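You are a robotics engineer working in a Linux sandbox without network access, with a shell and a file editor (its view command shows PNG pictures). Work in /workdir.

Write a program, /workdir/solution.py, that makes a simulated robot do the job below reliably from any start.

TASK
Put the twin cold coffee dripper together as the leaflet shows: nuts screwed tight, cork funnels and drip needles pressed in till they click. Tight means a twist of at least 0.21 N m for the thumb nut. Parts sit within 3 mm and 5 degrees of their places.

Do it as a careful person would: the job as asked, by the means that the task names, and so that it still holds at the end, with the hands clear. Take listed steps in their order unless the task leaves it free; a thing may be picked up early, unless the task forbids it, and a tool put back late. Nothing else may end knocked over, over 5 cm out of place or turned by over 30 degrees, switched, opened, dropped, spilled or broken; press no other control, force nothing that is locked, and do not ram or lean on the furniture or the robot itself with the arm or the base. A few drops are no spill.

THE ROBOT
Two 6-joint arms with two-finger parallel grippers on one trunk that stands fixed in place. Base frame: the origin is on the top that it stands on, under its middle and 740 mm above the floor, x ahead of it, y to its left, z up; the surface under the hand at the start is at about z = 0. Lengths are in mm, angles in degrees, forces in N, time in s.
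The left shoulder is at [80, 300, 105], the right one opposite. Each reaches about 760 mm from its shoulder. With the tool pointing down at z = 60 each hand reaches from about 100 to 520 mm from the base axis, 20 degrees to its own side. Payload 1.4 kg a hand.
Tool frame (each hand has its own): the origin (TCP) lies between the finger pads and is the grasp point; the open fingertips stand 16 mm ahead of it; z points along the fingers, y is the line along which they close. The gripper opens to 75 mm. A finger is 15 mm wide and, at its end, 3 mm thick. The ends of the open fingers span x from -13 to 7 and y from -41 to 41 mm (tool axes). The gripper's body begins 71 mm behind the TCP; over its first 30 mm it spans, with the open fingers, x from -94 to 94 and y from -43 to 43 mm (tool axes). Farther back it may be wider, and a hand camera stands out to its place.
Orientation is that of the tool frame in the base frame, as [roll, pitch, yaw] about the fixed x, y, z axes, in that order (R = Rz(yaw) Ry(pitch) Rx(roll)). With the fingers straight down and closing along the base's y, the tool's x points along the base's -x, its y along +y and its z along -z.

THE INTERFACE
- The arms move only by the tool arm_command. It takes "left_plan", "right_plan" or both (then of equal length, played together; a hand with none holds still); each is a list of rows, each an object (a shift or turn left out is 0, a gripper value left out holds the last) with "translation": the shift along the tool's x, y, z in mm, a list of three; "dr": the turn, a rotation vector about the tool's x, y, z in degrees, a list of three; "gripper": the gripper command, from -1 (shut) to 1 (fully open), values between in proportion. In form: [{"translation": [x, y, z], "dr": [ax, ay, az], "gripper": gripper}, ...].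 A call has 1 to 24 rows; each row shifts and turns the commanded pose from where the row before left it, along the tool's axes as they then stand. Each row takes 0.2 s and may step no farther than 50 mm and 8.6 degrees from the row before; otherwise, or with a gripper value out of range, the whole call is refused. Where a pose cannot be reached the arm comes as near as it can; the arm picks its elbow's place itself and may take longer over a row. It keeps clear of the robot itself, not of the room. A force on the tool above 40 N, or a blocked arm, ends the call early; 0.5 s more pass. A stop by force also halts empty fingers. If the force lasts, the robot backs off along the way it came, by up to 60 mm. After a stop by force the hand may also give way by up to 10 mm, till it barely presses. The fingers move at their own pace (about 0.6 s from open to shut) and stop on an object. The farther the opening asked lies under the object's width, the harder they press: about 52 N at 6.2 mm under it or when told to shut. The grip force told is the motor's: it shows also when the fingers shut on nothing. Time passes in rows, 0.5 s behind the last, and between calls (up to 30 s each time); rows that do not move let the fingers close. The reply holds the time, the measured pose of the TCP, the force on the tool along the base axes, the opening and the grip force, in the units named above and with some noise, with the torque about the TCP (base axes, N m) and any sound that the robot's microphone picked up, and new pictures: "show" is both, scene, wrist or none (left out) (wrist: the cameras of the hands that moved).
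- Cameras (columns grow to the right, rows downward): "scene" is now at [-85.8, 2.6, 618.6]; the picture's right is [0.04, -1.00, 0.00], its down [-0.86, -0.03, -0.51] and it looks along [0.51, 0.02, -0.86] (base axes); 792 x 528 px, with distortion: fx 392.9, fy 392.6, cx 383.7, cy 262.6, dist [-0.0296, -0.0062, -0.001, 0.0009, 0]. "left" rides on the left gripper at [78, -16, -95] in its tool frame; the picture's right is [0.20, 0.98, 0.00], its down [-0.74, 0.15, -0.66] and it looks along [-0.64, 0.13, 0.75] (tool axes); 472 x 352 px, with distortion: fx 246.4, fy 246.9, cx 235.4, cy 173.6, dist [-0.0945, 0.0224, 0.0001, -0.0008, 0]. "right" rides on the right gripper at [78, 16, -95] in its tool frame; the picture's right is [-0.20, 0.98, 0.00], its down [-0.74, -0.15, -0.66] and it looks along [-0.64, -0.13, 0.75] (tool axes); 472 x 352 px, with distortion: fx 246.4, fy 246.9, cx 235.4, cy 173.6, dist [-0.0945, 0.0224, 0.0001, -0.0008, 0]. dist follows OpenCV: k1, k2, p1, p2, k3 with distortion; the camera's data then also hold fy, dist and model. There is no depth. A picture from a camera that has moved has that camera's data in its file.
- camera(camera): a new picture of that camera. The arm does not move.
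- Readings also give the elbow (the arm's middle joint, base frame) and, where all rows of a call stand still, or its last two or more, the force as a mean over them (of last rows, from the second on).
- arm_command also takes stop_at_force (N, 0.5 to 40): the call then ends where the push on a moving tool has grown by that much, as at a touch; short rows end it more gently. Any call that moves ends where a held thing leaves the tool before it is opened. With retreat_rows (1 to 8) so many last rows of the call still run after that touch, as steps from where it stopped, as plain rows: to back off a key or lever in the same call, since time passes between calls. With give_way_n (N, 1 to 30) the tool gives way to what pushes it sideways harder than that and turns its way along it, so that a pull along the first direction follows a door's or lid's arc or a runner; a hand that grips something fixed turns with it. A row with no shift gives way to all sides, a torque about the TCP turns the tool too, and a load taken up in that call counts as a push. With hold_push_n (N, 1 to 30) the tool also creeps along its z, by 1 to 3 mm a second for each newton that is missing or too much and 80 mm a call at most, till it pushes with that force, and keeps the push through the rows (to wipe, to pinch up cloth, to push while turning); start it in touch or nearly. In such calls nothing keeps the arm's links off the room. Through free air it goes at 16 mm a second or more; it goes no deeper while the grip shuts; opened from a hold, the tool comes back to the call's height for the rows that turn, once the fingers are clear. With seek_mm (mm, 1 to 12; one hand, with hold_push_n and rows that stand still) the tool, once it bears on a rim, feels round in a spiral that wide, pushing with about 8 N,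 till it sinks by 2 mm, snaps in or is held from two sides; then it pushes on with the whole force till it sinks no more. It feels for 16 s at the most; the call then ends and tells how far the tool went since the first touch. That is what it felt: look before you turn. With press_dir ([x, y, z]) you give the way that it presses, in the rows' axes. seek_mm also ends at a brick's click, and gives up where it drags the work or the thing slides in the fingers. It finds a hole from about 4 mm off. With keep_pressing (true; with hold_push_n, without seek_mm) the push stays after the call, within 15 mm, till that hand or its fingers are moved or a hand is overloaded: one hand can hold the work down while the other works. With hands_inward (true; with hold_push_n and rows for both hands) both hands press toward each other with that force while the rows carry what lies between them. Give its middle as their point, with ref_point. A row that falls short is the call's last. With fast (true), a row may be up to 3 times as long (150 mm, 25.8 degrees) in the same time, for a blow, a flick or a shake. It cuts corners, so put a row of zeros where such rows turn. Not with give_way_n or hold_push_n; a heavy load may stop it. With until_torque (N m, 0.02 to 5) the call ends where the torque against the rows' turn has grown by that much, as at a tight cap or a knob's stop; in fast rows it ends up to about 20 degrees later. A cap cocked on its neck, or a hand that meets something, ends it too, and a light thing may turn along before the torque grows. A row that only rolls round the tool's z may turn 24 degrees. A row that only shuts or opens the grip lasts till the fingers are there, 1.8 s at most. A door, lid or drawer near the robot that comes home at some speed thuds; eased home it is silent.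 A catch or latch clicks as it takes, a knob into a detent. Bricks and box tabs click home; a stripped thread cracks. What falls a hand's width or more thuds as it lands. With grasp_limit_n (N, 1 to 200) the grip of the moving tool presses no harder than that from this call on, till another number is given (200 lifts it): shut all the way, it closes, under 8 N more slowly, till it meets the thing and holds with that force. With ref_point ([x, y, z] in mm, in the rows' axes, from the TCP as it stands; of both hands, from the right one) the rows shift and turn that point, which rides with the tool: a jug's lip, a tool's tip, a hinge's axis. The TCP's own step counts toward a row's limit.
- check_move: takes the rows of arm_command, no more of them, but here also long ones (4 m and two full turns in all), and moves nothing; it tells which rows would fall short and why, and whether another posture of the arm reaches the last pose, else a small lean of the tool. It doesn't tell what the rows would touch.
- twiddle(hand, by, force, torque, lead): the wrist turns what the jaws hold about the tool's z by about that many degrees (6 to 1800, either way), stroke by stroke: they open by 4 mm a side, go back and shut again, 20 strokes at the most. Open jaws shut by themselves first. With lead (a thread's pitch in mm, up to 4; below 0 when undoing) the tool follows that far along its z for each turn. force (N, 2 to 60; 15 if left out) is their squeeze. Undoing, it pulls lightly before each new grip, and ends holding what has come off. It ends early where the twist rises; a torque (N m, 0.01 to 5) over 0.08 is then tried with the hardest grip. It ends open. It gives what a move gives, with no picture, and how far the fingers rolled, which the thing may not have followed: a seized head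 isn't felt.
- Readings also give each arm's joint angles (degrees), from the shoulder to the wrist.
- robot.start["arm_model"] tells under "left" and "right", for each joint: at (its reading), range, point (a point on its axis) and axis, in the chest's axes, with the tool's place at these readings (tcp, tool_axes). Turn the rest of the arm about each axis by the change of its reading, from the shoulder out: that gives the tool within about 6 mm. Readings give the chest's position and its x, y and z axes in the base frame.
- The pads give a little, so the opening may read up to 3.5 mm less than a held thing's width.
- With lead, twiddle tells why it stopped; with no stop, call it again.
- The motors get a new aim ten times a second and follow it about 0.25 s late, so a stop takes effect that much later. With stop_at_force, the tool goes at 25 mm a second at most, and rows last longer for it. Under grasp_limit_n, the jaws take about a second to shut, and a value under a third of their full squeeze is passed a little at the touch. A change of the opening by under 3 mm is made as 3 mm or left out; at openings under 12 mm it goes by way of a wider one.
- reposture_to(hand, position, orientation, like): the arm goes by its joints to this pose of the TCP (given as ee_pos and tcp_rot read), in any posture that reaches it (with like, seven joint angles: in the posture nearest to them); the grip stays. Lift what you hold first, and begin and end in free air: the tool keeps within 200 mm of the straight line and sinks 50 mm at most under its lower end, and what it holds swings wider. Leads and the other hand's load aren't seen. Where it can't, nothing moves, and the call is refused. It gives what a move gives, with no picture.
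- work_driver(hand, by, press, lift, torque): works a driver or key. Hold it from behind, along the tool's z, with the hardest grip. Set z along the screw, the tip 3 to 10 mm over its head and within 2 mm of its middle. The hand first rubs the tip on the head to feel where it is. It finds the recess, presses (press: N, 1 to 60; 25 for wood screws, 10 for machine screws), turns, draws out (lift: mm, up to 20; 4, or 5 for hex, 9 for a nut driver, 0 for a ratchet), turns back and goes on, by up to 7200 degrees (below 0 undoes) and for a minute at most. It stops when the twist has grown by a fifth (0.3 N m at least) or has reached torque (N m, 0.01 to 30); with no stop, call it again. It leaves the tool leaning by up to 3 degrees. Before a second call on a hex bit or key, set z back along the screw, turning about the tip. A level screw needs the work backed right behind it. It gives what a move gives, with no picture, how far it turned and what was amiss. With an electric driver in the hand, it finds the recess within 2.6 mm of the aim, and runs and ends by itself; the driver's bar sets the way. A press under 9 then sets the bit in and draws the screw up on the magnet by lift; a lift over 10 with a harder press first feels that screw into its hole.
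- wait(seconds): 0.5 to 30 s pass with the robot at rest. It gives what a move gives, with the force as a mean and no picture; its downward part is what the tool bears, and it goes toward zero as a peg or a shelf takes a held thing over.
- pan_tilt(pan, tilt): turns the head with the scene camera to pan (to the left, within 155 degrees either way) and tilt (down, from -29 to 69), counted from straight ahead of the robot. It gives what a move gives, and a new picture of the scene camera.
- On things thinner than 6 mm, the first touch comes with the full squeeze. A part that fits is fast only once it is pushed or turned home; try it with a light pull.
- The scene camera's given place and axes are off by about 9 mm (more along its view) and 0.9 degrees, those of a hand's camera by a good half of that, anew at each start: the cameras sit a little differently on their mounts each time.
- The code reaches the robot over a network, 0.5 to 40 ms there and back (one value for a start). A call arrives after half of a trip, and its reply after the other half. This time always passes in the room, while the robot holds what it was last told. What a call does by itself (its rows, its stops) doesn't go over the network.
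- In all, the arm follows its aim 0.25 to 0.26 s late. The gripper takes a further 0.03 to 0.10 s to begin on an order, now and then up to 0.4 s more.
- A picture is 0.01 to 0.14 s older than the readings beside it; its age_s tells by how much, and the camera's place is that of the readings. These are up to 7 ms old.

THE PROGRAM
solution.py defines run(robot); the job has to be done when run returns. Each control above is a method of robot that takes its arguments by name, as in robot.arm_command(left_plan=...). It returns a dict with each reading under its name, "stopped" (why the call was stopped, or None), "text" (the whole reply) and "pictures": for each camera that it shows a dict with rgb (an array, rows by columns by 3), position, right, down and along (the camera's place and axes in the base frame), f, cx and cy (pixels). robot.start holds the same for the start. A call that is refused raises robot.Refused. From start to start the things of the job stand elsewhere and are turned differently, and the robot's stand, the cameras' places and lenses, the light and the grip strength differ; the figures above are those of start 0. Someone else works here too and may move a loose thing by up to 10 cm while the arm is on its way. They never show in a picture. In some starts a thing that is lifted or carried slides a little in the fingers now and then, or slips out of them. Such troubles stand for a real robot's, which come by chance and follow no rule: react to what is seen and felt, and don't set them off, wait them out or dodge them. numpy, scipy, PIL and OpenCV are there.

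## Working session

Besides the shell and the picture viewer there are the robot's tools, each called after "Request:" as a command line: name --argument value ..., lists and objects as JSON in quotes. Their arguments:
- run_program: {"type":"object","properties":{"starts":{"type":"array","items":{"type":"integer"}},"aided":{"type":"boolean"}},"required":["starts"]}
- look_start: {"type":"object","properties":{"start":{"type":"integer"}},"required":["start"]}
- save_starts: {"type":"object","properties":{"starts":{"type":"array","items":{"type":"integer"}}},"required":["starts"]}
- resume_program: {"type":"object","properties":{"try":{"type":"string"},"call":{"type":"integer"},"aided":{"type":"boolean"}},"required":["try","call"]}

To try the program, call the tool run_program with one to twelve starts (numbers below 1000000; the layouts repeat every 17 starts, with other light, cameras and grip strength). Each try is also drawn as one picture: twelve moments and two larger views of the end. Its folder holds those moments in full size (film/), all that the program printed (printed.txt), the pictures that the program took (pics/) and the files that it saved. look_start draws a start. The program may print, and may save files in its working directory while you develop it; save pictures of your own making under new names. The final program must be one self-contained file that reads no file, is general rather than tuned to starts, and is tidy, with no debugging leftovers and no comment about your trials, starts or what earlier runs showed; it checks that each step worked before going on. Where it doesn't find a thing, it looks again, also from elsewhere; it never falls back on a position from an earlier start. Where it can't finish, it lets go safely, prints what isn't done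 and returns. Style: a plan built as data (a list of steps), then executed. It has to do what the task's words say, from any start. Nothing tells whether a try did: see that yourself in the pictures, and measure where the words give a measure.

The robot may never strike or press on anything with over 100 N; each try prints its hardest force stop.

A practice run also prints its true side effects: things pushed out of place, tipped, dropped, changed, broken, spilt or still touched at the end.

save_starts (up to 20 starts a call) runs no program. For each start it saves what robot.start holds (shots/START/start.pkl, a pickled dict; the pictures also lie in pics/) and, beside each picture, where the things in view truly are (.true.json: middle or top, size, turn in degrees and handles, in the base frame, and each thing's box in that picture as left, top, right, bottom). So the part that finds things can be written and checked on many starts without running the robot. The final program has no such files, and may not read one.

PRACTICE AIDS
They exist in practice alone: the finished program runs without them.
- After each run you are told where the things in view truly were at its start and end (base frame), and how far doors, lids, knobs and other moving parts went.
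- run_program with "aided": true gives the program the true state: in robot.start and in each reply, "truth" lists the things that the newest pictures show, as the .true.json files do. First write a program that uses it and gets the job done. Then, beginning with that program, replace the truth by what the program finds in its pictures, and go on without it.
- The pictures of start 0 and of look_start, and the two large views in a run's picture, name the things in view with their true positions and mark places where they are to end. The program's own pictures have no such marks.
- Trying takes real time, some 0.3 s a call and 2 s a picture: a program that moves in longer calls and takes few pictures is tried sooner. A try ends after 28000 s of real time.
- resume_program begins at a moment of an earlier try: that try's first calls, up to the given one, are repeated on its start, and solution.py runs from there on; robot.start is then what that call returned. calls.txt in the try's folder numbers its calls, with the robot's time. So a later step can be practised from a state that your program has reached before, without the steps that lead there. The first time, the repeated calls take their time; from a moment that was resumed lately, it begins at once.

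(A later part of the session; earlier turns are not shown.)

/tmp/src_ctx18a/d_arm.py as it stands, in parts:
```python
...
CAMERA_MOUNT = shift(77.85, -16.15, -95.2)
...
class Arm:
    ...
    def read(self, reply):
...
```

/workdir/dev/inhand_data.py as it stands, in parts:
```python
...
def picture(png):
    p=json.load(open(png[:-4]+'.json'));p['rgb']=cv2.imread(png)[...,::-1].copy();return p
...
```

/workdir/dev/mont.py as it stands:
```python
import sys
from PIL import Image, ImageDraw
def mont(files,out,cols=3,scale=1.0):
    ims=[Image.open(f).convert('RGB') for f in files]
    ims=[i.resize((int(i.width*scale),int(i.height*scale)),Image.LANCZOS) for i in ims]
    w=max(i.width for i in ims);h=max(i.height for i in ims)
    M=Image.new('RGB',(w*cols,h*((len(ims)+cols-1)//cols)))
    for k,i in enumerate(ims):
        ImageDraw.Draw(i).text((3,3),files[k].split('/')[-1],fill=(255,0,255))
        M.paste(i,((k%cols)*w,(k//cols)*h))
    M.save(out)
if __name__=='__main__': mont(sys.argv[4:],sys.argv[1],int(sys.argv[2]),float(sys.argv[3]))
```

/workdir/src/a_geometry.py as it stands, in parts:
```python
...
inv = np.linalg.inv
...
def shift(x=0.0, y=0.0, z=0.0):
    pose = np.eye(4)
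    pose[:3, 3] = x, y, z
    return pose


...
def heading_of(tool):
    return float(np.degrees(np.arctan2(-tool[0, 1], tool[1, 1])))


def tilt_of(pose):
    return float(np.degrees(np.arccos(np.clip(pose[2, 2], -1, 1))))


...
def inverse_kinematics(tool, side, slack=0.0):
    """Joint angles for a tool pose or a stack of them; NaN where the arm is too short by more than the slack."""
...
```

View /workdir/runs/066_start95/film.png

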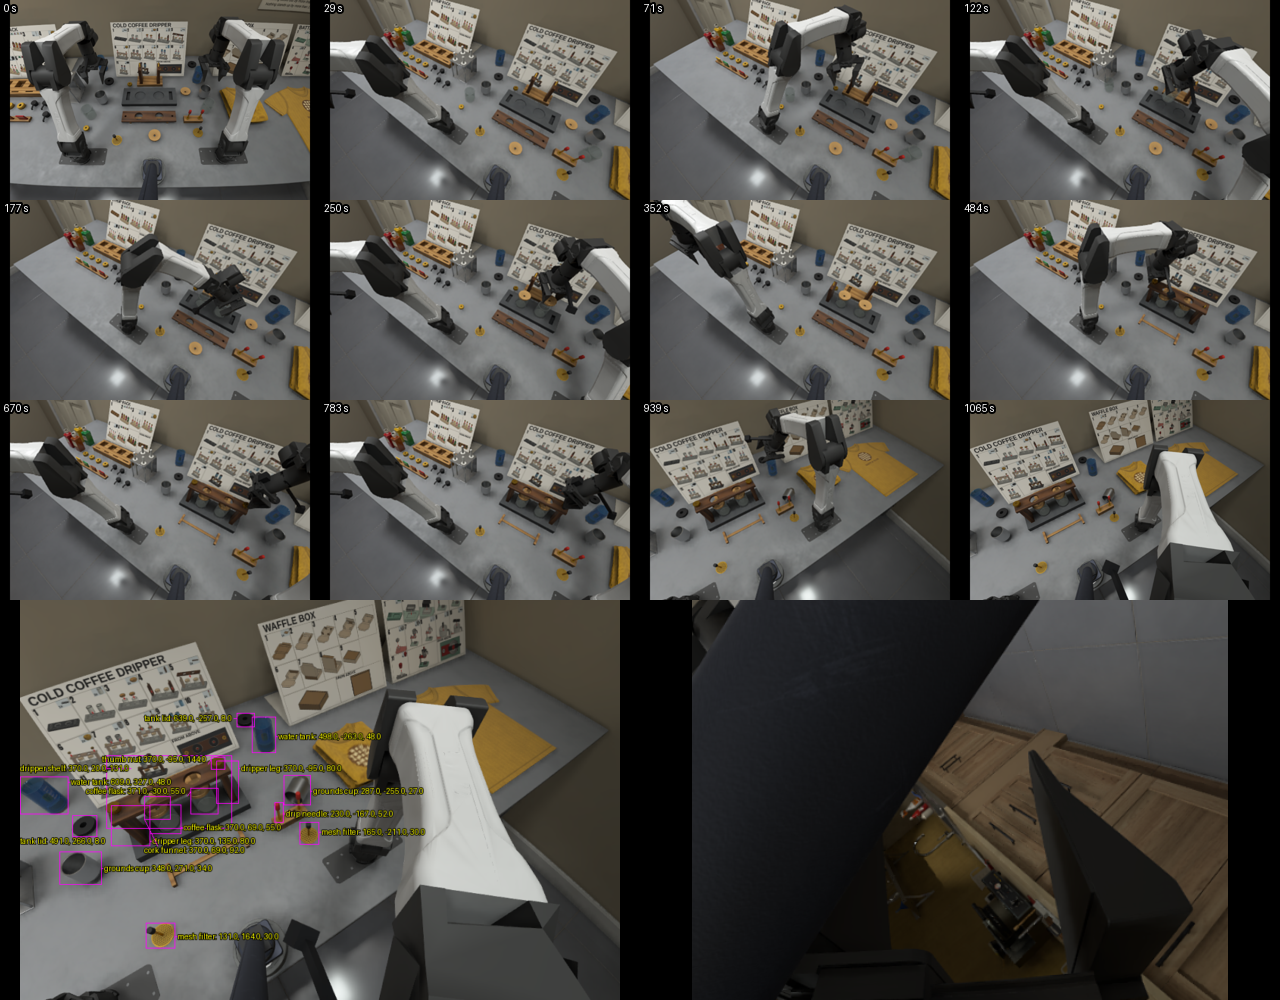

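```bash
cd /workdir; P=runs/066_start95/pics; python3 dev/mont.py /tmp/m.png 4 1 $P/390_right.png $P/391_right.png $P/392_right.png $P/396_right.png $P/397_right.png $P/400_right.png $P/403_right.png $P/415_right.png $P/416_right.png $P/417_right.png $P/420_right.png $P/422_right.png $P/423_right.png $P/424_right.png $P/427_right.png; cat $P/427_right.json; echo; cat > /tmp/t2.py <<'EOF'
exec(open('/workdir/dev/st.py').read())
import json
for f in sorted(glob.glob(f'/workdir/runs/{sys.argv[1]}/pics/*.png')):
    n=int(f.split('/')[-1][:3])
    if n<int(sys.argv[2]) or 'scene' in f: continue
    p=picture(f);side=1 if 'left' in f else -1
    told=shift(*p['position']);told[:3,:3]=Rotation.from_matrix(np.c_[p['right'],p['down'],p['along']]).as_matrix()
    nominal=np.diag([1.0,side,1.0,1.0])@CAMERA_MOUNT@np.diag([side,1.0,1.0,1.0])
    t=told@inv(nominal)
    print(f.split('/')[-1],t[:3,3].round(),round(heading_of(t)),round(180-tilt_of(t)),inverse_kinematics(t,side,np.inf).round())
EOF
python3 /tmp/t2.py 066_start95 390
```

```text
{"position": [41.2, 182.7, 292.9], "right": [0.4758, 0.8551, -0.2056], "down": [0.8555, -0.5042, -0.1173], "along": [-0.204, -0.1201, -0.9716], "f": 246.4, "cx": 235.4, "cy": 173.6, "fy": 246.9, "dist": [-0.0945, 0.0224, 0.0001, -0.0008, 0], "model": "radial", "age_s": 0.036}
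390_right.png [ 368. -107.  198.] 81 29 [ 27.  11.  77.  74. -23. -50.]
391_right.png [ 325. -283.  171.] 9 36 [  2. -24. 117.  51.  -5.  -6.]
392_right.png [ 381. -278.   94.] 8 37 [  2. -12. 127.  28.  -4.  -4.]
396_right.png [ 326. -286.  160.] 8 35 [  1. -24. 120.  49.  -4.  -5.]
397_right.png [ 342. -256.  218.] 12 38 [  8. -19. 104.  57.  -3.  -3.]
400_right.png [ 334. -257.  187.] 138 19 [  27.  -15.  109.   74.   16. -113.]
403_right.png [388.  30. 227.] -74 45 [ 31.  10.  90.  42. -28. 105.]
407_left.png [446. 186. 191.] 107 45 [   5.   18.   86.   73.   45. -108.]
408_left.png [407. -23. 258.] 80 39 [ -28.   22.   64.   68.   30. -111.]
409_left.png [356. -83. 253.] 66 29 [ -47.   23.   57.   71.    2. -110.]
415_right.png [ 503. -244.  189.] -90 23 [ -5.  30.  59.  79. -20.  85.]
416_right.png [ 445. -198.  154.] -12 30 [20. 14. 84. 58. 18. 27.]
417_right.png [ 495. -216.  174.] -100 36 [ -1.   8.  98.  41. -17.  99.]
420_right.png [ 519. -259.  179.] 93 24 [  9.  22.  69.  65.  -5. -85.]
422_right.png [ 35. 196. 181.] -22 35 [ 78.  41.  49.  80. -34. 101.]
423_right.png [ 90. 198. 181.] -23 36 [ 72.  39.  53.  74. -33.  95.]
424_right.png [129. 179. 167.] 148 31 [ 78.  41.  41.  81. -25. -68.]
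427_right.png [ 14. 169. 173.] -21 49 [ 77.  34.  70.  70. -49. 102.]
```

View /tmp/m.png

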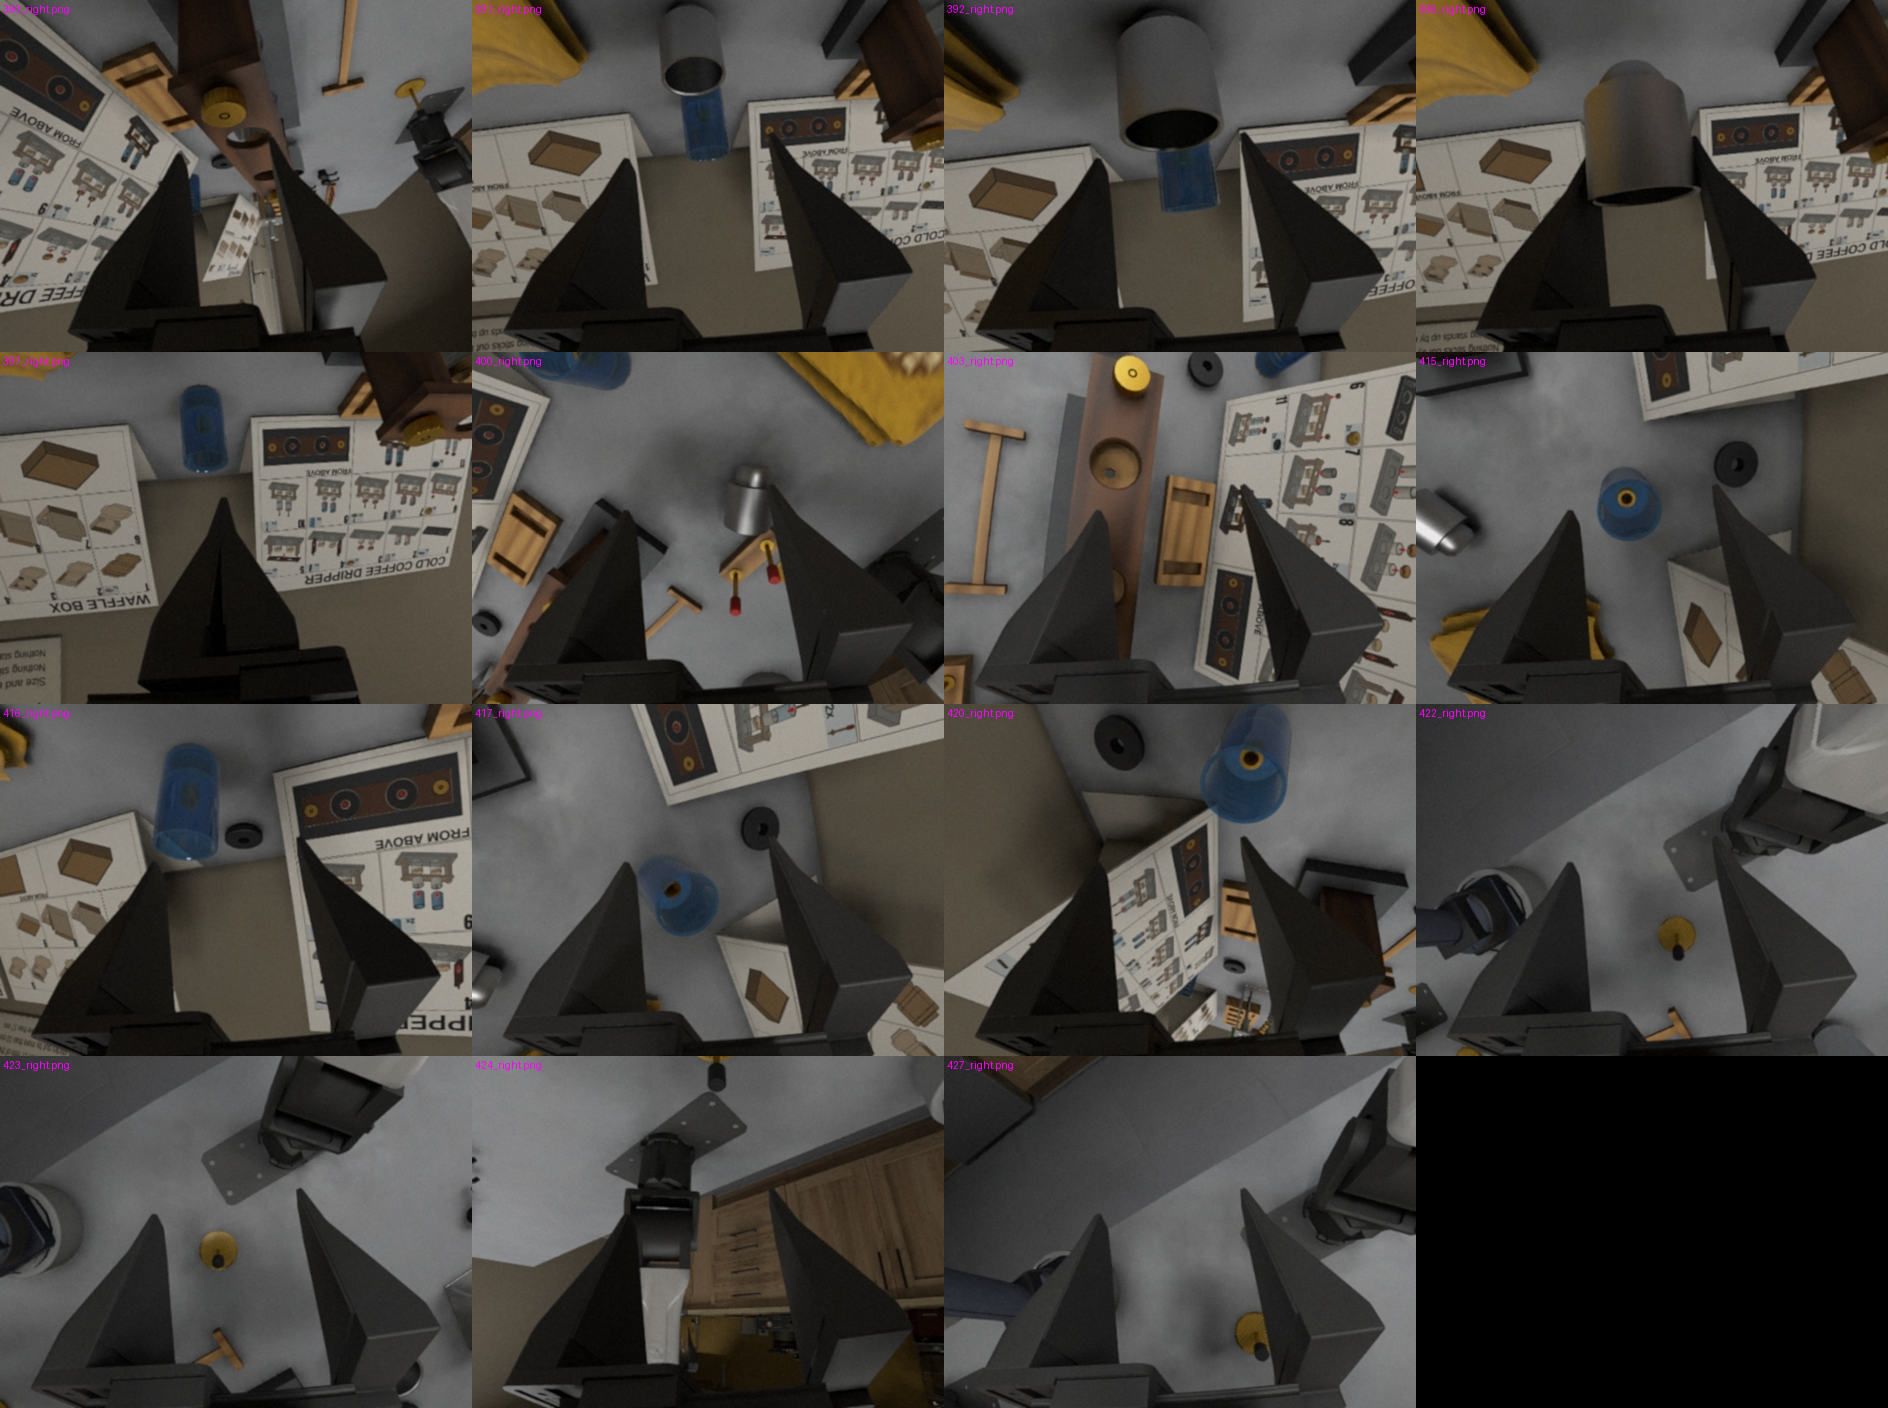

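```bash
cd /workdir; python3 /tmp/t2.py 066_start98 355; P=runs/066_start98/pics; ls $P | grep png | tail -16 | tr '\n' ' '; python3 dev/mont.py /tmp/m.png 4 1 $(ls $P/*.png | grep -v scene | tail -12); tail -32 runs/066_start98/calls.txt | awk '{printf "%s:%s:%s ", $1,$2,substr($4,1,3)}'
```

```text
356_left.png [281. 612. 180.] 66 37 [ 62.   3.  95.  48.  15. -14.]
357_left.png [256. 657. 165.] 10 31 [65. 13. 83. 60. 21. 53.]
358_left.png [419. 553. 182.] 86 37 [ 35.  11.  86.  48. -12. -53.]
359_left.png [464. 546. 179.] 106 36 [ 27.  23.  69.  62. -25. -79.]
360_left.png [ 84. 506. 169.] 41 14 [ 67.  -9. 105.  82. -13.  26.]
361_left.png [513. 512. 194.] 135 49 [ 32.  10.  98.  23.   7. -99.]
364_left.png [502. 572. 208.] -67 37 [24. 25. 67. 52. -9. 90.]
366_left.png [105. -65. 170.] 20 35 [-62.  11.  95.  66.  35. -81.]
367_left.png [  66. -155.  222.] -15 27 [-78.  32.  46.  82.  18. -65.]
368_left.png [  66. -155.  222.] -15 27 [-78.  32.  46.  81.  18. -65.]
348_left.png 350_left.png 351_left.png 352_left.png 353_left.png 354_left.png 356_left.png 357_left.png 358_left.png 359_left.png 360_left.png 361_left.png 364_left.png 366_left.png 367_left.png 368_left.png 304:800.2:arm 305:806.6:arm 306:831.2:arm 307:837.2:arm 308:841.6:arm 309:860.0:arm 310:863.3:arm 311:869.8:arm 312:899.6:arm 313:905.7:arm 314:906.8:arm 315:914.7:arm 316:916.8:arm 317:943.0:arm 318:945.6:arm 319:950.0:rep 320:951.3:arm 321:953.9:rep 322:955.2:arm 323:957.1:rep 324:958.5:arm 325:960.4:rep 326:961.7:arm 327:964.2:rep 328:965.5:arm 329:967.5:rep 330:968.9:arm 331:970.7:rep 332:972.0:arm 333:977.5:arm 334:982.8:arm 335:983.5:arm 
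```

View /tmp/m.png

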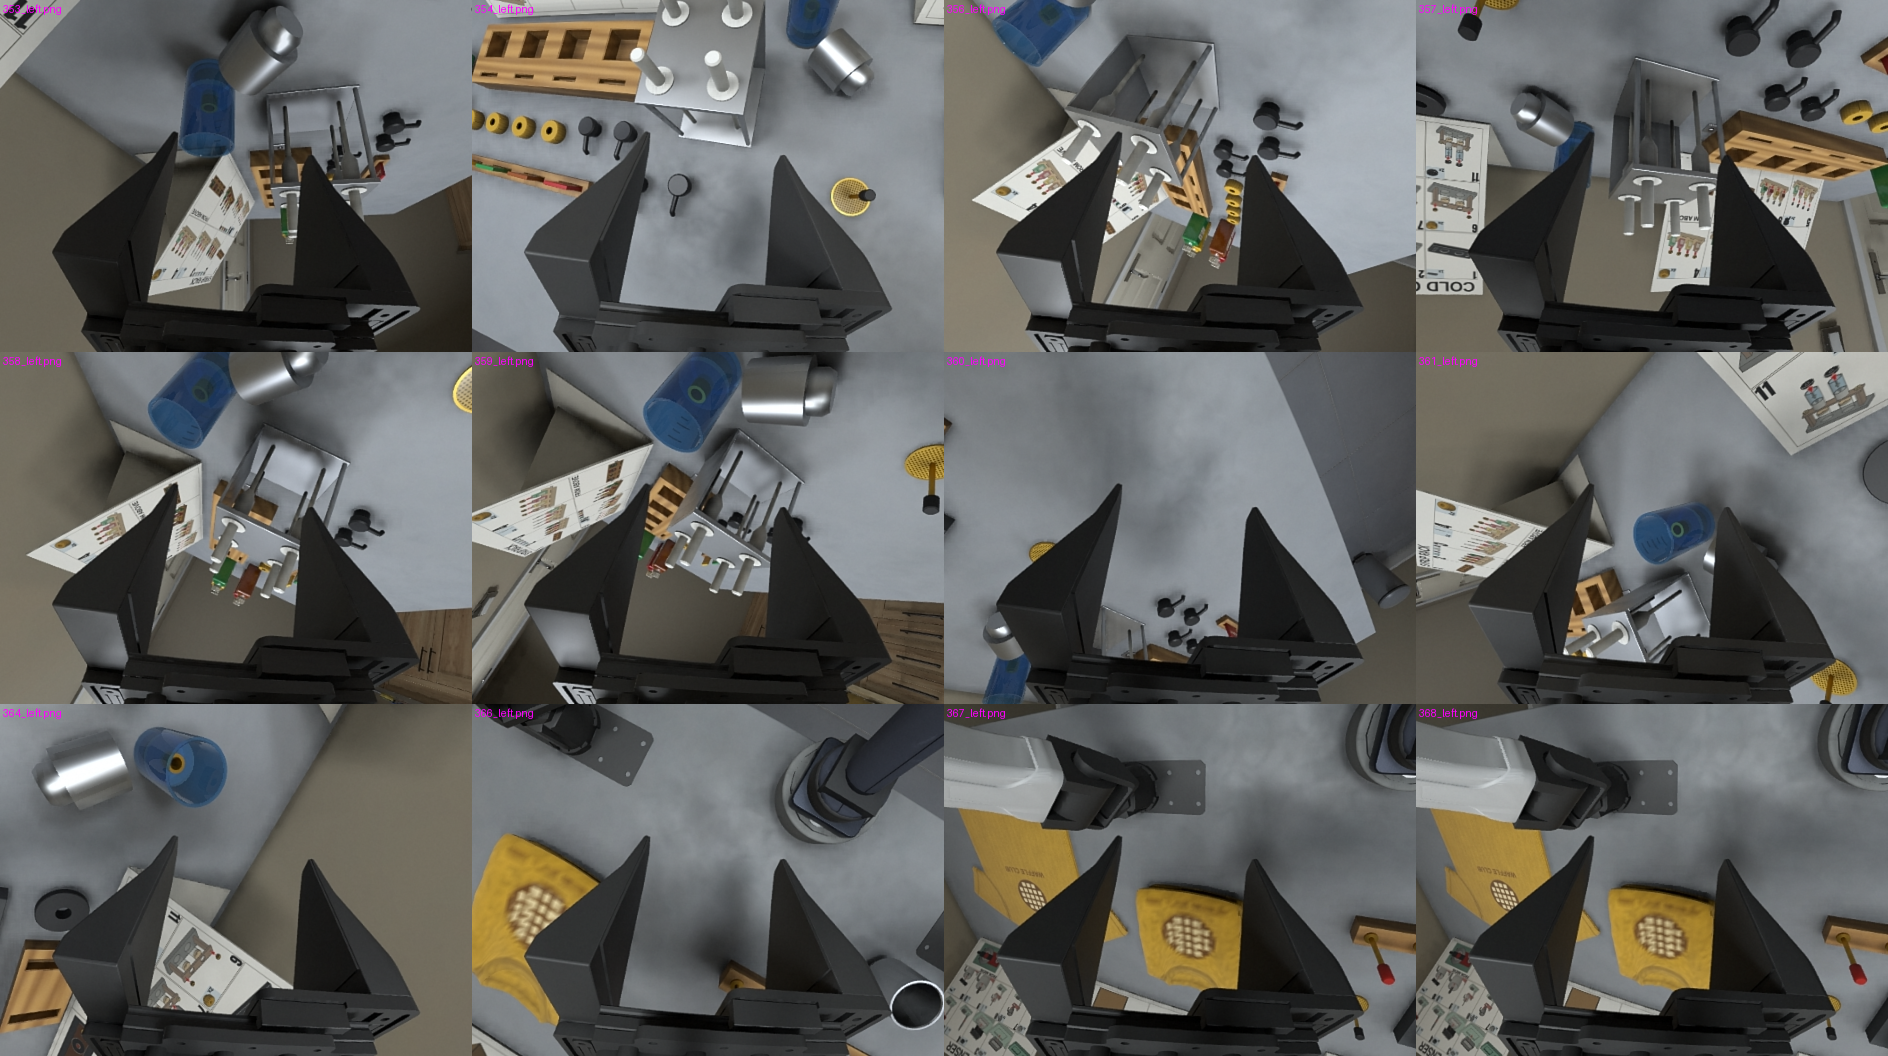

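```bash
cd /workdir; cat src/e_finding.py
```

```text
# ---------------------------------------------------------------------------
# Finding things in a picture by their colour and their edges
# ---------------------------------------------------------------------------
def ring(radius, *heights):
    return np.array([(radius * np.cos(a), radius * np.sin(a), z) for z in heights for a in np.arange(0, 2 * np.pi, 0.9)])


def strips(x, y, z):
    return np.array([(a, b, z) for a in (-x, x) for b in np.linspace(-y, y, 4)], float)


@dataclass(frozen=True)
class Look:
    """Points on a thing, and the colour that they show in the terms of View.colours()."""
    probes: np.ndarray
    colour: tuple
    spread: tuple
    brass: bool = False


BRASS_GLINT = (0.45, 0.08, 0.45), (0.25, 0.12, 0.25)
LOOKS = {
    "base": Look(strips(42, 132, 24), (-0.41, -0.01, -0.01), (0.15, 0.03, 0.03)),
    "shelf": Look(strips(24, 122, 10), (-0.38, 0.24, 0.17), (0.25, 0.07, 0.08)),
    "leg rack": Look(strips(28, 25, 18), (-0.20, 0.27, 0.44), (0.30, 0.06, 0.12)),
    "needle rack": Look(strips(9, 38, 24), (-0.17, 0.27, 0.43), (0.30, 0.06, 0.12)),
    "leg": Look(ring(4, 35, 95), (-1.05, 0.32, 0.30), (0.45, 0.09, 0.10)),
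    "needle": Look(ring(2, 78), (-0.90, 1.17, 0.14), (0.50, 0.35, 0.20)),
    "tank": Look(ring(18, 25, 75), (-0.75, -0.33, -0.29), (0.35, 0.12, 0.12)),
    "cork": Look(ring(19, 15), (0.07, 0.235, 0.435), (0.25, 0.05, 0.07)),
    "filter": Look(ring(16, 3), (-0.30, 0.23, 0.82), (0.35, 0.07, 0.25), brass=True),
    "nut": Look(ring(8, 15), (-0.20, 0.22, 0.87), (0.55, 0.08, 0.22), brass=True),
    "lid": Look(ring(19, 15), (-0.88, 0.02, 0.0), (0.35, 0.05, 0.05)),
    "cup": Look(ring(17, 30, 55), (-0.30, 0.008, 0.01), (0.70, 0.025, 0.035)),
    "flask": Look(ring(16, 12, 50), (-0.17, -0.038, 0.03), (0.25, 0.02, 0.025)),
}


def likeness(colours, kind):
    look = LOOKS[kind]
    shades = [(look.colour, look.spread)] + [BRASS_GLINT] * look.brass
    return np.exp(-0.5 * np.min([(((colours - np.float32(mean)) / np.float32(spread)) ** 2).sum(-1) for mean, spread in shades], 0))


def candidates(view, tint, kind, stance, places, tiles):
    """The best place in each tile of the picture for a thing in one stance, as (score, pose)."""
    probes = apply(stance, LOOKS[kind].probes)
    keep = np.flatnonzero(sum(sample(tint, view.project(places + probe)) for probe in probes[::3]) > 0.25 * len(probes[::3]))
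    colour = sample(tint, view.project(places[keep, None] + probes)).mean(1)
    keep, colour = keep[colour > 0.3], colour[colour > 0.3]
    found = []
    for tile in np.unique(tiles[keep]):
        here = tiles[keep] == tile
        spots = places[keep[here]]
        middle = spots.mean(0)
        thing = Thing(kind, shift(*middle) @ stance)
        spacing = max(thing.shape.extent / 14, 4 * norm(middle - view.eye) / view.focal[0])
        points, directions = thing.edges(view.eye, spacing)
        scores = view.alignment(points + (spots - middle)[:, None], view.normals(points, directions)).mean(1) * np.sqrt(colour[here])
        found.append((scores.max(), shift(*spots[scores.argmax()]) @ stance))
    return found


def overlap(view, thing, others):
    """From 0 to 1, how well a nut's outline matches the patch of brass that shows there. Its edges tell little while it lies."""
    grid = thing.middle + np.mgrid[-24:25:1.2, -24:25:1.2].reshape(2, -1).T @ view.pose[:3, :2].T
    grid = grid[view.unhidden(grid, others)]
    red, green, blue = sample(np.float32(view.rgb), view.project(grid)).T + 6
    brass, inside = (green > 1.35 * blue) & (red > green), thing.hides(2 * grid - view.eye, view.eye, 0)
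    if brass.any() and inside.any():
        grid -= np.clip(grid[brass].mean(0) - grid[inside].mean(0), -7, 7)
        inside = thing.hides(2 * grid - view.eye, view.eye, 0)
    return (brass & inside).sum() / max((brass | inside).sum(), 150)


def credit_for(view, tint, thing, others):
    """From 0 to 1, how well a picture bears a thing out; None if too little of it shows."""
    probes = apply(thing.pose, LOOKS[thing.kind].probes)
    shown = view.unhidden(probes, others)
    if shown.mean() < 0.4 or len(view.visible_edges(thing, others)[0]) < 12:
        return None
    colour = max(sample(tint, view.project(probes[shown])).mean(), 0.12)  # in the hand's shadow the colour tells little
    glass = 0.45 * max(view.tinting(thing, others) - 0.25, 0) if thing.kind == "flask" else 0.0  # its edges may be very faint
    outline = overlap(view, thing, others) ** 3 if thing.kind == "nut" and abs(thing.pose[Z, Z]) < 0.5 else 0.0
    return max(view.bears_out(thing, others) * colour ** 0.25 + glass, outline)


def opaque(things, but=None):
    return [thing for thing in things if thing is not but and not thing.shape.clear]


def refit(view, tint, thing, others, spread=4.0):
    """Move a thing onto its edges, keeping its level, and tell its credit."""
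    others, level = opaque(others, thing), thing.foot[2]
    if credit_for(view, tint, thing, others) is None:
        return None
    align([view], [thing], others, shift(*thing.middle), [spread, spread, min(spread * thing.shape.extent / 60, 5), 0, 0, 3 * thing.directed],
          (4, 3, 2, 1.5), search=spread > 4)
    credit, sight = credit_for(view, tint, thing, others), thing.middle - view.eye
    thing.pose = shift(*(level - thing.foot[2]) * np.r_[sight[:2] / min(sight[2], -0.5 * norm(sight)), 1]) @ thing.pose
    return credit


def find(view, colours, kind, stances, wanted, others, most=6):
    """Things of a kind that the picture shows with their middles where wanted() holds, best first, as (credit, thing)."""
    view, tint = view.suited_to(kind), likeness(colours, kind)
    pixels = view.pixel_grid(2)
    pixels = pixels[sample(cv2.dilate(tint, np.ones((15, 15))), pixels) > 0.2]
    found, levels = [], {}
    for stance in stances if len(pixels) else ():
        middle = apply(stance, LOOKS[kind].probes.mean(0)).round()
        if middle[2] not in levels:
            middles = view.on_level(pixels, middle[2])
            keep = on_table(middles)
            keep[keep] = wanted(middles[keep]) & view.shows(middles[keep])
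            levels[middle[2]] = middles[keep], (pixels[keep] // 48) @ [1, 100]
        middles, tiles = levels[middle[2]]
        found += candidates(view, tint, kind, stance, middles - middle, tiles)
    things = []
    for _, pose in sorted(found, key=lambda item: -item[0]):
        if len(things) < most and all(norm(pose[:3, 3] - thing.foot) > 15 for thing in things):
            things.append(Thing(kind, pose))
    return sorted([(refit(view, tint, thing, others) or 0.0, thing) for thing in things], key=lambda item: -item[0])


def pinpoint(views, thing, others):
    """The pose of a thing in terms of the arm that took some pictures of it, whose idea of the table's level may be off."""
    seen = thing.close_up()
    align([view.suited_to(thing.kind) for view in views], [seen], [other for other in others if other is not thing],
          shift(*thing.middle), [3, 3, 1.2, 0, 0, 2 * thing.directed], (4, 3, 2, 1.5), search=thing.shape.clear)
    DEV("pinpoint", seen.foot - thing.foot)
    return seen.pose


# ---------------------------------------------------------------------------
# Things that have fallen, or have slid between the fingers
# ---------------------------------------------------------------------------
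FALLEN_TILTS = {"flask": (90, 180), "cork": (85, 180), "leg": (90,), "nut": (90, 180), "cup": (74, 90, 180), "filter": (107,),
                "tank": (90, 180), "needle": (91.5,), "lid": (85, 180)}
TIPPING_TILTS = {"cork": (85,), "lid": (85,), "nut": (28, 104)}  # let go like this, they tip over towards standing
LYING = 45.0  # the least tilt of a part that lies


def righting_tilts(kind):
    """The tilts at which a fallen part may be left on its way to standing, the nearest to that first."""
    fallen = FALLEN_TILTS.get(kind, ())
    tilts = TIPPING_TILTS.get(kind, fallen[:1]) + (180,) * (180 in fallen)
    return tilts if min(tilts, default=LYING) < LYING else (0, *tilts)


def resting(kind, tilt, yaw, level=0.0):
    """The pose of a thing that rests on a level, with its middle over the origin."""
    thing = Thing(kind, turn(Z, yaw) @ turn(X, tilt))
    return shift(*-thing.middle[:2], level - apply(thing.pose, thing.shape.surface)[:, 2].min() * (tilt > 0)) @ thing.pose


def all_stances(kind, level):
    """The ways in which a thing may have come to rest."""
    shape = SHAPES[kind]
    step = 5 if shape.extent > 100 else 10
    return ([resting(kind, 0, yaw, level) for yaw in range(0, 1 if shape.round else 180, step)]
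            + [resting(kind, tilt, yaw, level) for tilt in FALLEN_TILTS.get(kind, ()) for yaw in range(0, 360 if tilt < 180 else 1, step)])


def stance_by_outline(views, nut, others):
    """A copy of a fallen nut that rests as its outline in some pictures tells."""
    level = apply(nut.pose, nut.shape.surface)[:, 2].min()
    trials = [Thing("nut", shift(*nut.middle[:2]) @ stance) for stance in all_stances("nut", level)]
    return max([nut] + trials, key=lambda trial: np.mean([overlap(view, trial, others) for view in views]) + 0.015 * trial.upright)


def closed_end(view, thing):
    """Above zero where a glass vessel is more tinted at its foot, as it is by its bottom, than at its mouth."""
    discs = [apply(thing.pose, np.vstack([ring(radius, z) for radius in (5, 10, 15, 19)])) for z in (1, thing.shape.height - 1)]
    if not all(view.shows(disc).mean() > 0.5 for disc in discs):
        return 0.0
    colours, tint = view.colours([])[..., 1:], np.array(LOOKS[thing.kind].colour[1:])
    foot, mouth = (np.median(sample(colours, view.project(disc[view.shows(disc)])) @ tint) / (tint @ tint) for disc in discs)
    return foot - mouth


def fit_freely(views, thing, others):
    """A copy of a thing in the pose that fits some pictures best: tilted as it is thought to be, unless it clearly is not."""
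    views, frame, trials = [view.suited_to(thing.kind) for view in views], shift(*thing.middle), []
    for yaw in (0,) if thing.upright else (0, 180):  # a lying thing may be the other way round
        for spread, trust in ([4, 4, 1.5, 0, 0, 4 * thing.directed], 1.08), ([4, 4, 4, 4, 4, 4], 1), ([7, 7, 8, 12, 12, 6], 1):
            trial = thing.close_up(frame @ turn(Z, yaw) @ inv(frame) @ thing.pose)
            align(views, [trial], others, frame, np.minimum(spread, 700 / thing.shape.extent), (4, 3, 2, 1.5), search=True)
            support = sum(view.support(trial, others) for view in views)
            tint = sum(closed_end(view, trial) for view in views if thing.shape.clear and not thing.upright)
            outline = sum(overlap(view, trial, others) for view in views if thing.kind == "nut" and not thing.upright)
            trials.append((trust * (support + 60) + 40 * tint + 300 * outline, trial))
            DEV("free", yaw, trial.middle, tilt_of(trial.pose), support, tint, outline)
    return Thing(thing.kind, max(trials, key=lambda trial: trial[0])[1].pose)


def correct_way_up(views, thing, others):
    """Take a thing that stands on one end to stand on the other, if some pictures clearly speak for that; tells whether they do."""
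    if 180 not in FALLEN_TILTS.get(thing.kind, ()) or abs(thing.pose[Z, Z]) < 0.9:
        return False
    views, others, fits = [view.suited_to(thing.kind) for view in views], [other for other in others if other is not thing], []
    turned = thing.pose @ shift(z=thing.shape.height) @ turn(X, 180)
    for trial in thing.close_up(), thing.close_up(turned):
        align(views, [trial], others, shift(*trial.middle), [3, 3, 1.2, 0, 0, 0], (4, 3, 2, 1.5), search=True)
        fits.append(np.sum([(view.support(trial, others), view.bears_out(trial, others)) for view in views], 0))
    DEV("way up", tilt_of(thing.pose), *fits)
    if (fits[1] > fits[0] * [1, 0.8] + [24, 0]).all():
        thing.pose = turned
    return thing.pose is turned


def overall_credit(views, thing, others):
    credits = [credit_for(view.suited_to(thing.kind), likeness(view.colours(others), thing.kind), thing, opaque(others)) for view in views]
    return np.mean([credit for credit in credits if credit is not None] or [0.0])


def find_slide(view, thing, pads, others):
    """A copy of a held thing where it would be had it slid down or swung between the pads, and what speaks for that."""
    view, axis, across = view.suited_to(thing.kind), thing.pose[:3, 2], pads[:3, 1]
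    frame = shift(*pads[:3, 3])
    frame[:3, :3] = Rotation.from_matrix(np.c_[np.cross(across, axis), across, axis]).as_matrix()
    reach = min(34, thing.shape.height + 6 - (pads[:3, 3] - thing.foot) @ axis)
    steps = np.array([(aside, 0, -down, 0, swing, 0) for aside in (-2, 0, 2) for down in np.arange(-4, max(reach, 4)) for swing in range(-14, 15, 2)])
    rates = view.rate(*thing.edges(view.eye, np.clip(thing.shape.extent / 50, 1.2, 3)), frame, steps, 1.0)

    def slight(step):
        return (np.abs(step[..., 2]) < 2.8) & (np.abs(step[..., 4]) < 3.5)

    def fitted(choice):
        start = steps[np.where(choice, rates, -np.inf).argmax()]
        choice &= norm((steps - start) / [5, 1, 3, 1, 5, 1], axis=1) > 1
        trial = Thing(thing.kind, frame @ nudge(start) @ inv(frame) @ thing.pose)
        step = start + align([view], [trial], others, frame, [0.6, 0.5, 0.6, 0.5, 1, 0.5], (2, 1.5))
        return view.support(trial, others), step, trial

    steady, others_left = fitted(slight(steps)), ~slight(steps)
    support, step, slid = max((fitted(others_left) for _ in range(3)), key=lambda fit: fit[0])
    DEV("inhand", steady[1], steady[0], step, support)
    return slid, 0.0 if slight(step) else support - steady[0]
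```

```bash
cd /workdir; cat src/f_survey.py
```

```text
# ---------------------------------------------------------------------------
# What stands where
# ---------------------------------------------------------------------------
# Things that lie ready in a fixed arrangement: the height at which each stands, and what it holds.
FIXTURES = {
    "base": (0, []),
    "shelf": (12, []),
    "leg rack": (0, [("leg", shift(0, side * 50, 4)) for side in (1, -1)]),
    "needle rack": (0, [("needle", shift(0, side * 28, 8)) for side in (1, -1)]),
}
LOOSE_KINDS = ("tank", "cork", "filter", "lid", "flask", "cup", "nut")  # these stand on the bare table
FLAT_KINDS = (*FIXTURES, "shelf rest")
SURE = {"cup": 0.46, "flask": 0.31, "leg": 0.46, "tank": 0.42}  # credit from which a find counts, where it is less than usual
VIEW_WOBBLE = [0.6, 0.6, 0.6, 0.12, 0.12, 0.12]  # how far one view may be from what its carrier tells


def sure(kind):
    return SURE.get(kind, 0.58)


def vacant(places, things, gap):
    """Which places on the table are at least so far from the things."""
    free = np.ones(len(places), bool)
    for thing in things:
        free &= thing.distance(places * [1, 1, 0] + UP * (thing.foot[2] + 0.6 * thing.shape.height)) > gap
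    return free


def fit_together(views, things, carriers, reaches, move_things=True):
    """Fit the errors of the cameras' carriers, and the places of the things, to all the views at once."""
    poses = [thing.pose for thing in things]
    freedoms = [[15, 15] + [2] * (not thing.shape.round) for thing in things] if move_things else []
    spreads = [carrier.ERROR_SPREAD for carrier in carriers] + [VIEW_WOBBLE] * len(views) + freedoms
    ends = np.cumsum([len(spread) for spread in spreads])
    last = [None] * len(spreads)

    def assign(values):
        parts = np.split(values, ends[:-1])
        changed = [not np.array_equal(part, old) for part, old in zip(parts, last)]
        last[:] = parts
        for carrier, errors in zip(carriers, parts):
            carrier.errors = errors
        for k, view in enumerate(views, len(carriers)):
            if changed[k] or any(changed[:len(carriers)]):
                view.pose = view.carrier.camera(view.reading) @ nudge(parts[k])
        for k, (thing, pose, _) in enumerate(zip(things, poses, freedoms), len(carriers) + len(views)):
            if changed[k]:
                thing.pose = pose @ standing(*parts[k][:2], 0, *parts[k][2:])

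    start = np.zeros(ends[-1])
    start[:ends[len(carriers) - 1]] = np.concatenate([carrier.errors for carrier in carriers])
    pairs = [(view, thing) for view in views for thing in things if len(view.visible_edges(thing, things)[0]) > 10]
    if pairs:
        adjust(pairs, things, assign, np.concatenate(spreads), reaches, start)


def overall_agreement(view, things, others):
    """The share of all the things' edges that a view bears out."""
    shares, counts = np.transpose([view.agreement(thing, others) for thing in things])
    return shares @ counts / max(counts.sum(), 150)


def locate_camera(view, things, target, spread):
    """Correct the pose of a view by the things that it shows, which lie around a target."""
    poses = [thing.pose for thing in things]
    frame = shift(*target - view.eye) @ view.pose
    step = align([view], things, things, frame, spread, (5, 4, 3, 2), search=True)
    for thing, pose in zip(things, poses):
        thing.pose = pose
    view.pose = inv(frame @ nudge(step) @ inv(frame)) @ view.pose


def calibrate(arm, views):
    """Set an arm's errors so that they explain where its camera was found to be."""
    def misfit(errors):
        arm.errors = errors
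        offs = [difference(view.pose, arm.camera(view.reading), view.eye + 300 * view.pose[:3, 2]) for view in views]
        return np.r_[(np.array(offs) / [2, 2, 2, 0.5, 0.5, 0.5]).ravel(), errors / arm.ERROR_SPREAD]

    arm.errors = least_squares(misfit, arm.errors, max_nfev=8).x


def bare_table(view, things):
    """Which pixels show nothing but the table, and which tell nothing because something known is in front."""
    light, red, blue = cv2.split(cv2.GaussianBlur(view.colours(things), (0, 0), 1.5))
    odd = (np.abs(red) > 0.04) | (np.abs(blue) > 0.05) | (blue - red > 0.04) | (light < -0.7) | (light > 0.4)
    odd |= norm(cv2.GaussianBlur(view.grain, (0, 0), 1.0), axis=2) > 0.5
    known = copy(view)
    known.masked = view.masked.copy()
    for thing in things + ROBOT_BODY[1:]:
        known.mask_hull(apply(thing.pose, thing.shape.surface), 7)
    covered = known.masked > 0
    wide = cv2.morphologyEx(np.uint8(~odd | covered), cv2.MORPH_OPEN, cv2.getStructuringElement(cv2.MORPH_ELLIPSE, (15, 15)))
    return (cv2.dilate(wide * ~covered, np.ones((5, 5))) > 0) & ~covered, covered


class Clutter:
    """Whatever else stands on the table: columns on the places that are not bare, as high as they could be."""

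    CELL, CORNER, COUNT = 10.0, np.array([0.0, -900.0, 0.0]), (86, 181, 46)
    TALLEST = 190.0  # in the working area; behind it the leaflets rise higher, leaning back
    BACK, SLOPE = 510.0, 2.2

    def __init__(self, views, things, furniture):
        self.furniture = furniture  # things of a known shape that count as clutter
        points = self.CORNER + self.CELL * np.moveaxis(np.indices(self.COUNT), 0, -1)
        clear, seen = np.zeros((2, *self.COUNT), bool)
        for view in views:
            bare, covered = bare_table(view, things)
            pixels, shown = view.spots(points)
            clear |= shown & (sample(np.float32(bare), pixels) > 0.5)
            seen |= shown & (sample(np.float32(covered), pixels) < 0.5)
        x, height = points[:, :1, :1, 0], points[..., 2]
        taken = ndimage.binary_opening(seen[..., 0] & ~clear[..., 0] & (x[..., 0] > 50), np.ones((3, 3)))
        taken |= ndimage.binary_closing(taken, np.ones((1, 14))) & ~clear[..., 0] & (x[..., 0] > self.BACK)
        possible = taken[..., None] & ~clear & (height <= np.where(x > self.BACK, self.SLOPE * (x - self.BACK), self.TALLEST))
        solid = np.cumsum(possible[..., ::-1], -1)[..., ::-1] > 0
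        for thing in furniture:
            solid |= thing.distance(points) < 0
        self.field = self.CELL * (ndimage.distance_transform_edt(~solid) - ndimage.distance_transform_edt(solid))

    def near(self, points, reach):
        return points[..., 0] > 0

    def distance(self, points):
        index = np.moveaxis((points - self.CORNER) / self.CELL, -1, 0)
        return ndimage.map_coordinates(self.field, index, order=1, mode="nearest") - self.CELL / 2


class World:
    """The things on the table, as far as they have been seen."""

    def __init__(self):
        self.things = []
        self.hints = []  # (credit, thing, eye) for places that deserve a closer look
        self.lost_at = None  # where the last thing went missing
        self.searched = True  # since then
        self.lost_kinds = set()  # parts of these kinds may have landed on their heads
        self.overviews = []  # scene views from before anything was touched
        self.first_seen = []  # the things as they stood when they were found
        self.surveyed = {}  # the poses of the fixtures at the end of the survey, by kind
        self.clutter = None
        self.fitted = {}  # by kind and place

    def of_kind(self, kind):
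        return [thing for thing in self.things if thing.kind == kind]

    @property
    def base(self):
        return self.of_kind("base")[0]

    def seat(self, kind, place):
        return self.base.pose @ shift(0, place, SEATS[kind].height)

    def missing(self, kinds=LOOSE_KINDS):
        return [kind for kind in kinds if len(self.of_kind(kind)) < len(SEATS[kind].places)]

    def level_at(self, place):
        """The height of the top of whatever is under a place."""
        heights = np.arange(0, place[2], 3.0)
        column = np.c_[np.tile(place[:2], (len(heights), 1)), heights]
        return heights[np.min([thing.distance(column) for thing in self.things], 0) < 4].max(initial=0.0)

    def on_base(self, thing):
        return self.base.distance(thing.middle * [1, 1, 0] + 10 * UP) < 10

    def astray(self, thing):
        """Whether a part that is not fitted lies in the way, or does not stand straight."""
        return tilt_of(thing.pose) > 0.5 or self.on_base(thing)

    def near_base(self, places, reach=500):
        return np.abs(apply(inv(self.base.pose), places)[..., 1]) < reach

    def add(self, thing):
        self.things.append(thing)
        self.first_seen.append(thing if thing.kind in FIXTURES else copy(thing))

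    def lose(self, thing):
        DEV("lost", thing.kind, thing.foot)
        self.things.remove(thing)
        self.lost_kinds.add(thing.kind)
        self.lost_at, self.searched, self.hints = thing.middle, False, []

    def map_clutter(self):
        self.clutter = Clutter(self.overviews, self.first_seen, self.find_stand())

    def find_stand(self):
        """The wire stand of the kit to the left, which is too airy to show as clutter; in a list that is empty if it is not there."""
        frame = Thing("frame", self.base.pose @ shift(y=420), Shape([Block(53, 53, 0, 135)]))
        align(self.overviews, [frame], self.first_seen, frame.pose, [25, 25, 0, 0, 0, 2], search=True)
        DEV("stand", inv(self.base.pose)[:2] @ frame.pose[:, 3], [view.bears_out(frame, self.first_seen) for view in self.overviews])
        return [Thing("pump stand", frame.pose)] * any(view.bears_out(frame, self.first_seen) > 0.25 for view in self.overviews)

    def find_fixtures(self, view, least):
        """Add the fixtures that a scene view shows with the least credit or more; tells whether all are known now."""
        colours = view.colours(self.things)
        for kind, (z, contents) in FIXTURES.items():
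            if self.of_kind(kind):
                continue
            if kind == "base":
                yaws, wanted = np.arange(-45, 46, 3.0), on_table
            else:
                yaws = yaw_of(self.base.pose) + np.arange(-24, 25, 3.0)
                wanted = lambda places: self.near_base(places) & vacant(places, self.things, 15)
            finds = find(view, colours, kind, [standing(0, 0, z, yaw) for yaw in yaws], wanted, self.things, most=3)
            DEV("fixture", kind, [(score, thing.foot) for score, thing in finds])
            if not finds or finds[0][0] < least + 0.17 * (kind == "base"):  # the camera is calibrated on the base
                return False
            fixture = finds[0][1]
            for thing in [fixture] + [Thing(name, fixture.pose @ place) for name, place in contents]:
                self.add(thing)
            fit_together([view], self.things, [view.carrier], (3, 2, 1.5))
        return True

    def find_missing(self, view):
        """Add the loose things that a view shows and that are not known yet; a faint one has to be seen from two sides."""
        colours = view.colours(self.things) if self.missing() else None
        for kind in self.missing():
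            wanted = lambda places: self.near_base(places) & vacant(places, self.things + ROBOT_BODY, 12)
            for credit, thing in find(view, colours, kind, [np.eye(4)], wanted, self.things):
                if credit < 0.6 * sure(kind) or not vacant(thing.foot[None], self.things, 12)[0]:
                    continue
                hinted = any(other.kind == kind and norm(other.foot - thing.foot) < 12 and norm(eye - view.eye) > 80 for _, other, eye in self.hints)
                hinted &= kind in SURE or kind not in self.lost_kinds  # or else it may be faint because it has tipped over
                if (hinted or credit > sure(kind)) and kind in self.missing():
                    DEV("found", kind, thing.foot, credit)
                    self.add(thing)
                else:
                    self.hints.append((credit / sure(kind), thing, view.eye))

    def trust_hint(self, kind):
        """As a last resort, count the likeliest of the doubtful finds as a missing part."""
        hints = [hint for hint in self.hints if hint[1].kind == kind and vacant(hint[1].middle[None], self.things, 12)[0]]
        if hints:
            self.things.append(max(hints, key=lambda hint: hint[0])[1])

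    def find_fallen(self, view, kind):
        """What in a view could be a missing part, wherever and however it has come to rest, with its share of a sure credit; best first."""
        colours = view.colours(self.things)

        def free(middles):
            room = np.min([thing.distance(middles) for thing in self.things + ROBOT_BODY], 0)
            return (room > 3) & view.unhidden(middles, opaque(self.things))

        finds = find(view, colours, kind, all_stances(kind, 0), free, self.things)
        for flat in self.things:
            top = flat.foot[2] + flat.shape.height
            if flat.kind in FLAT_KINDS and flat.distance(np.r_[self.lost_at[:2], top]) < 70:
                over = lambda middles: free(middles) & (flat.distance(middles * [1, 1, 0] + top * UP) < 3)
                finds += find(view, colours, kind, all_stances(kind, top), over, self.things, most=3)
        homes = [self.of_kind(rack)[0].pose @ place for rack in FIXTURES for held, place in FIXTURES[rack][1] if held == kind]
        for pose in homes + [self.seat(kind, place) for place in SEATS[kind].places]:
            if all(norm(pose[:3, 3] - other.foot) > 20 for other in self.of_kind(kind)):
                thing = Thing(kind, pose)
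                finds.append((refit(view.suited_to(kind), likeness(colours, kind), thing, self.things) or 0.0, thing))
        finds.sort(key=lambda item: -item[0])
        DEV("fallen", kind, [(round(credit, 2), thing.middle, round(tilt_of(thing.pose))) for credit, thing in finds[:4]])
        return [(credit / sure(kind), thing) for credit, thing in finds if credit > 0.6 * sure(kind)]

    def review(self, view, things):
        """Bring the places of things up to date with a view, and lose those that are gone; tells whether all were as known."""
        colours, as_known = view.colours(self.things), True
        for thing in things:
            trial = copy(thing)
            others = [other for other in self.things if other is not thing]
            if view.unhidden(apply(thing.pose, LOOKS[thing.kind].probes), others).mean() < 0.7:
                continue
            credit = refit(view.suited_to(thing.kind), likeness(colours, thing.kind), trial, others, spread=5)
            DEV("review", thing.kind, thing.foot, trial.foot - thing.foot, credit)
            if credit is not None and credit > 0.6 * sure(thing.kind):
                as_known &= norm(trial.foot - thing.foot) < 8
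                thing.pose = trial.pose
            elif credit is not None and credit < 0.4 * sure(thing.kind):
                as_known = False
                self.lose(thing)
        return as_known

    def next_look(self, kinds, views, tried):
        """Where to look for missing things: at the best hint, or where the views show least of the table."""
        for _, thing, _ in sorted(self.hints, key=lambda hint: -hint[0]):
            if thing.kind in kinds and vacant(thing.foot[None], self.things, 12)[0] and all(norm(place - thing.foot) > 40 for place in tried):
                return thing.foot
        places = np.array([(x, y, 10) for x in range(-30, 740, 20) for y in range(-780, 781, 20)], float)
        places = places[self.near_base(places, 420) & vacant(places, self.things + ROBOT_BODY, 20)]
        looks = sum(view.unhidden(places, self.things) * min(1, 450 / norm(view.eye - places, axis=1).min()) for view in views)
        looks = looks + sum(norm(places - place, axis=1) < 70 for place in tried)
        need = np.exp(-3.0 * looks) * np.where(self.clutter.distance(places) > -25, 1, 0.02)
        if self.lost_at is not None:
            need *= 1 + 40 * np.exp(-(norm((places - self.lost_at)[:, :2], axis=1) / 120) ** 4)
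        return places[(np.exp(-norm(places[:, None] - places, axis=2) / 60) @ need).argmax()]
```

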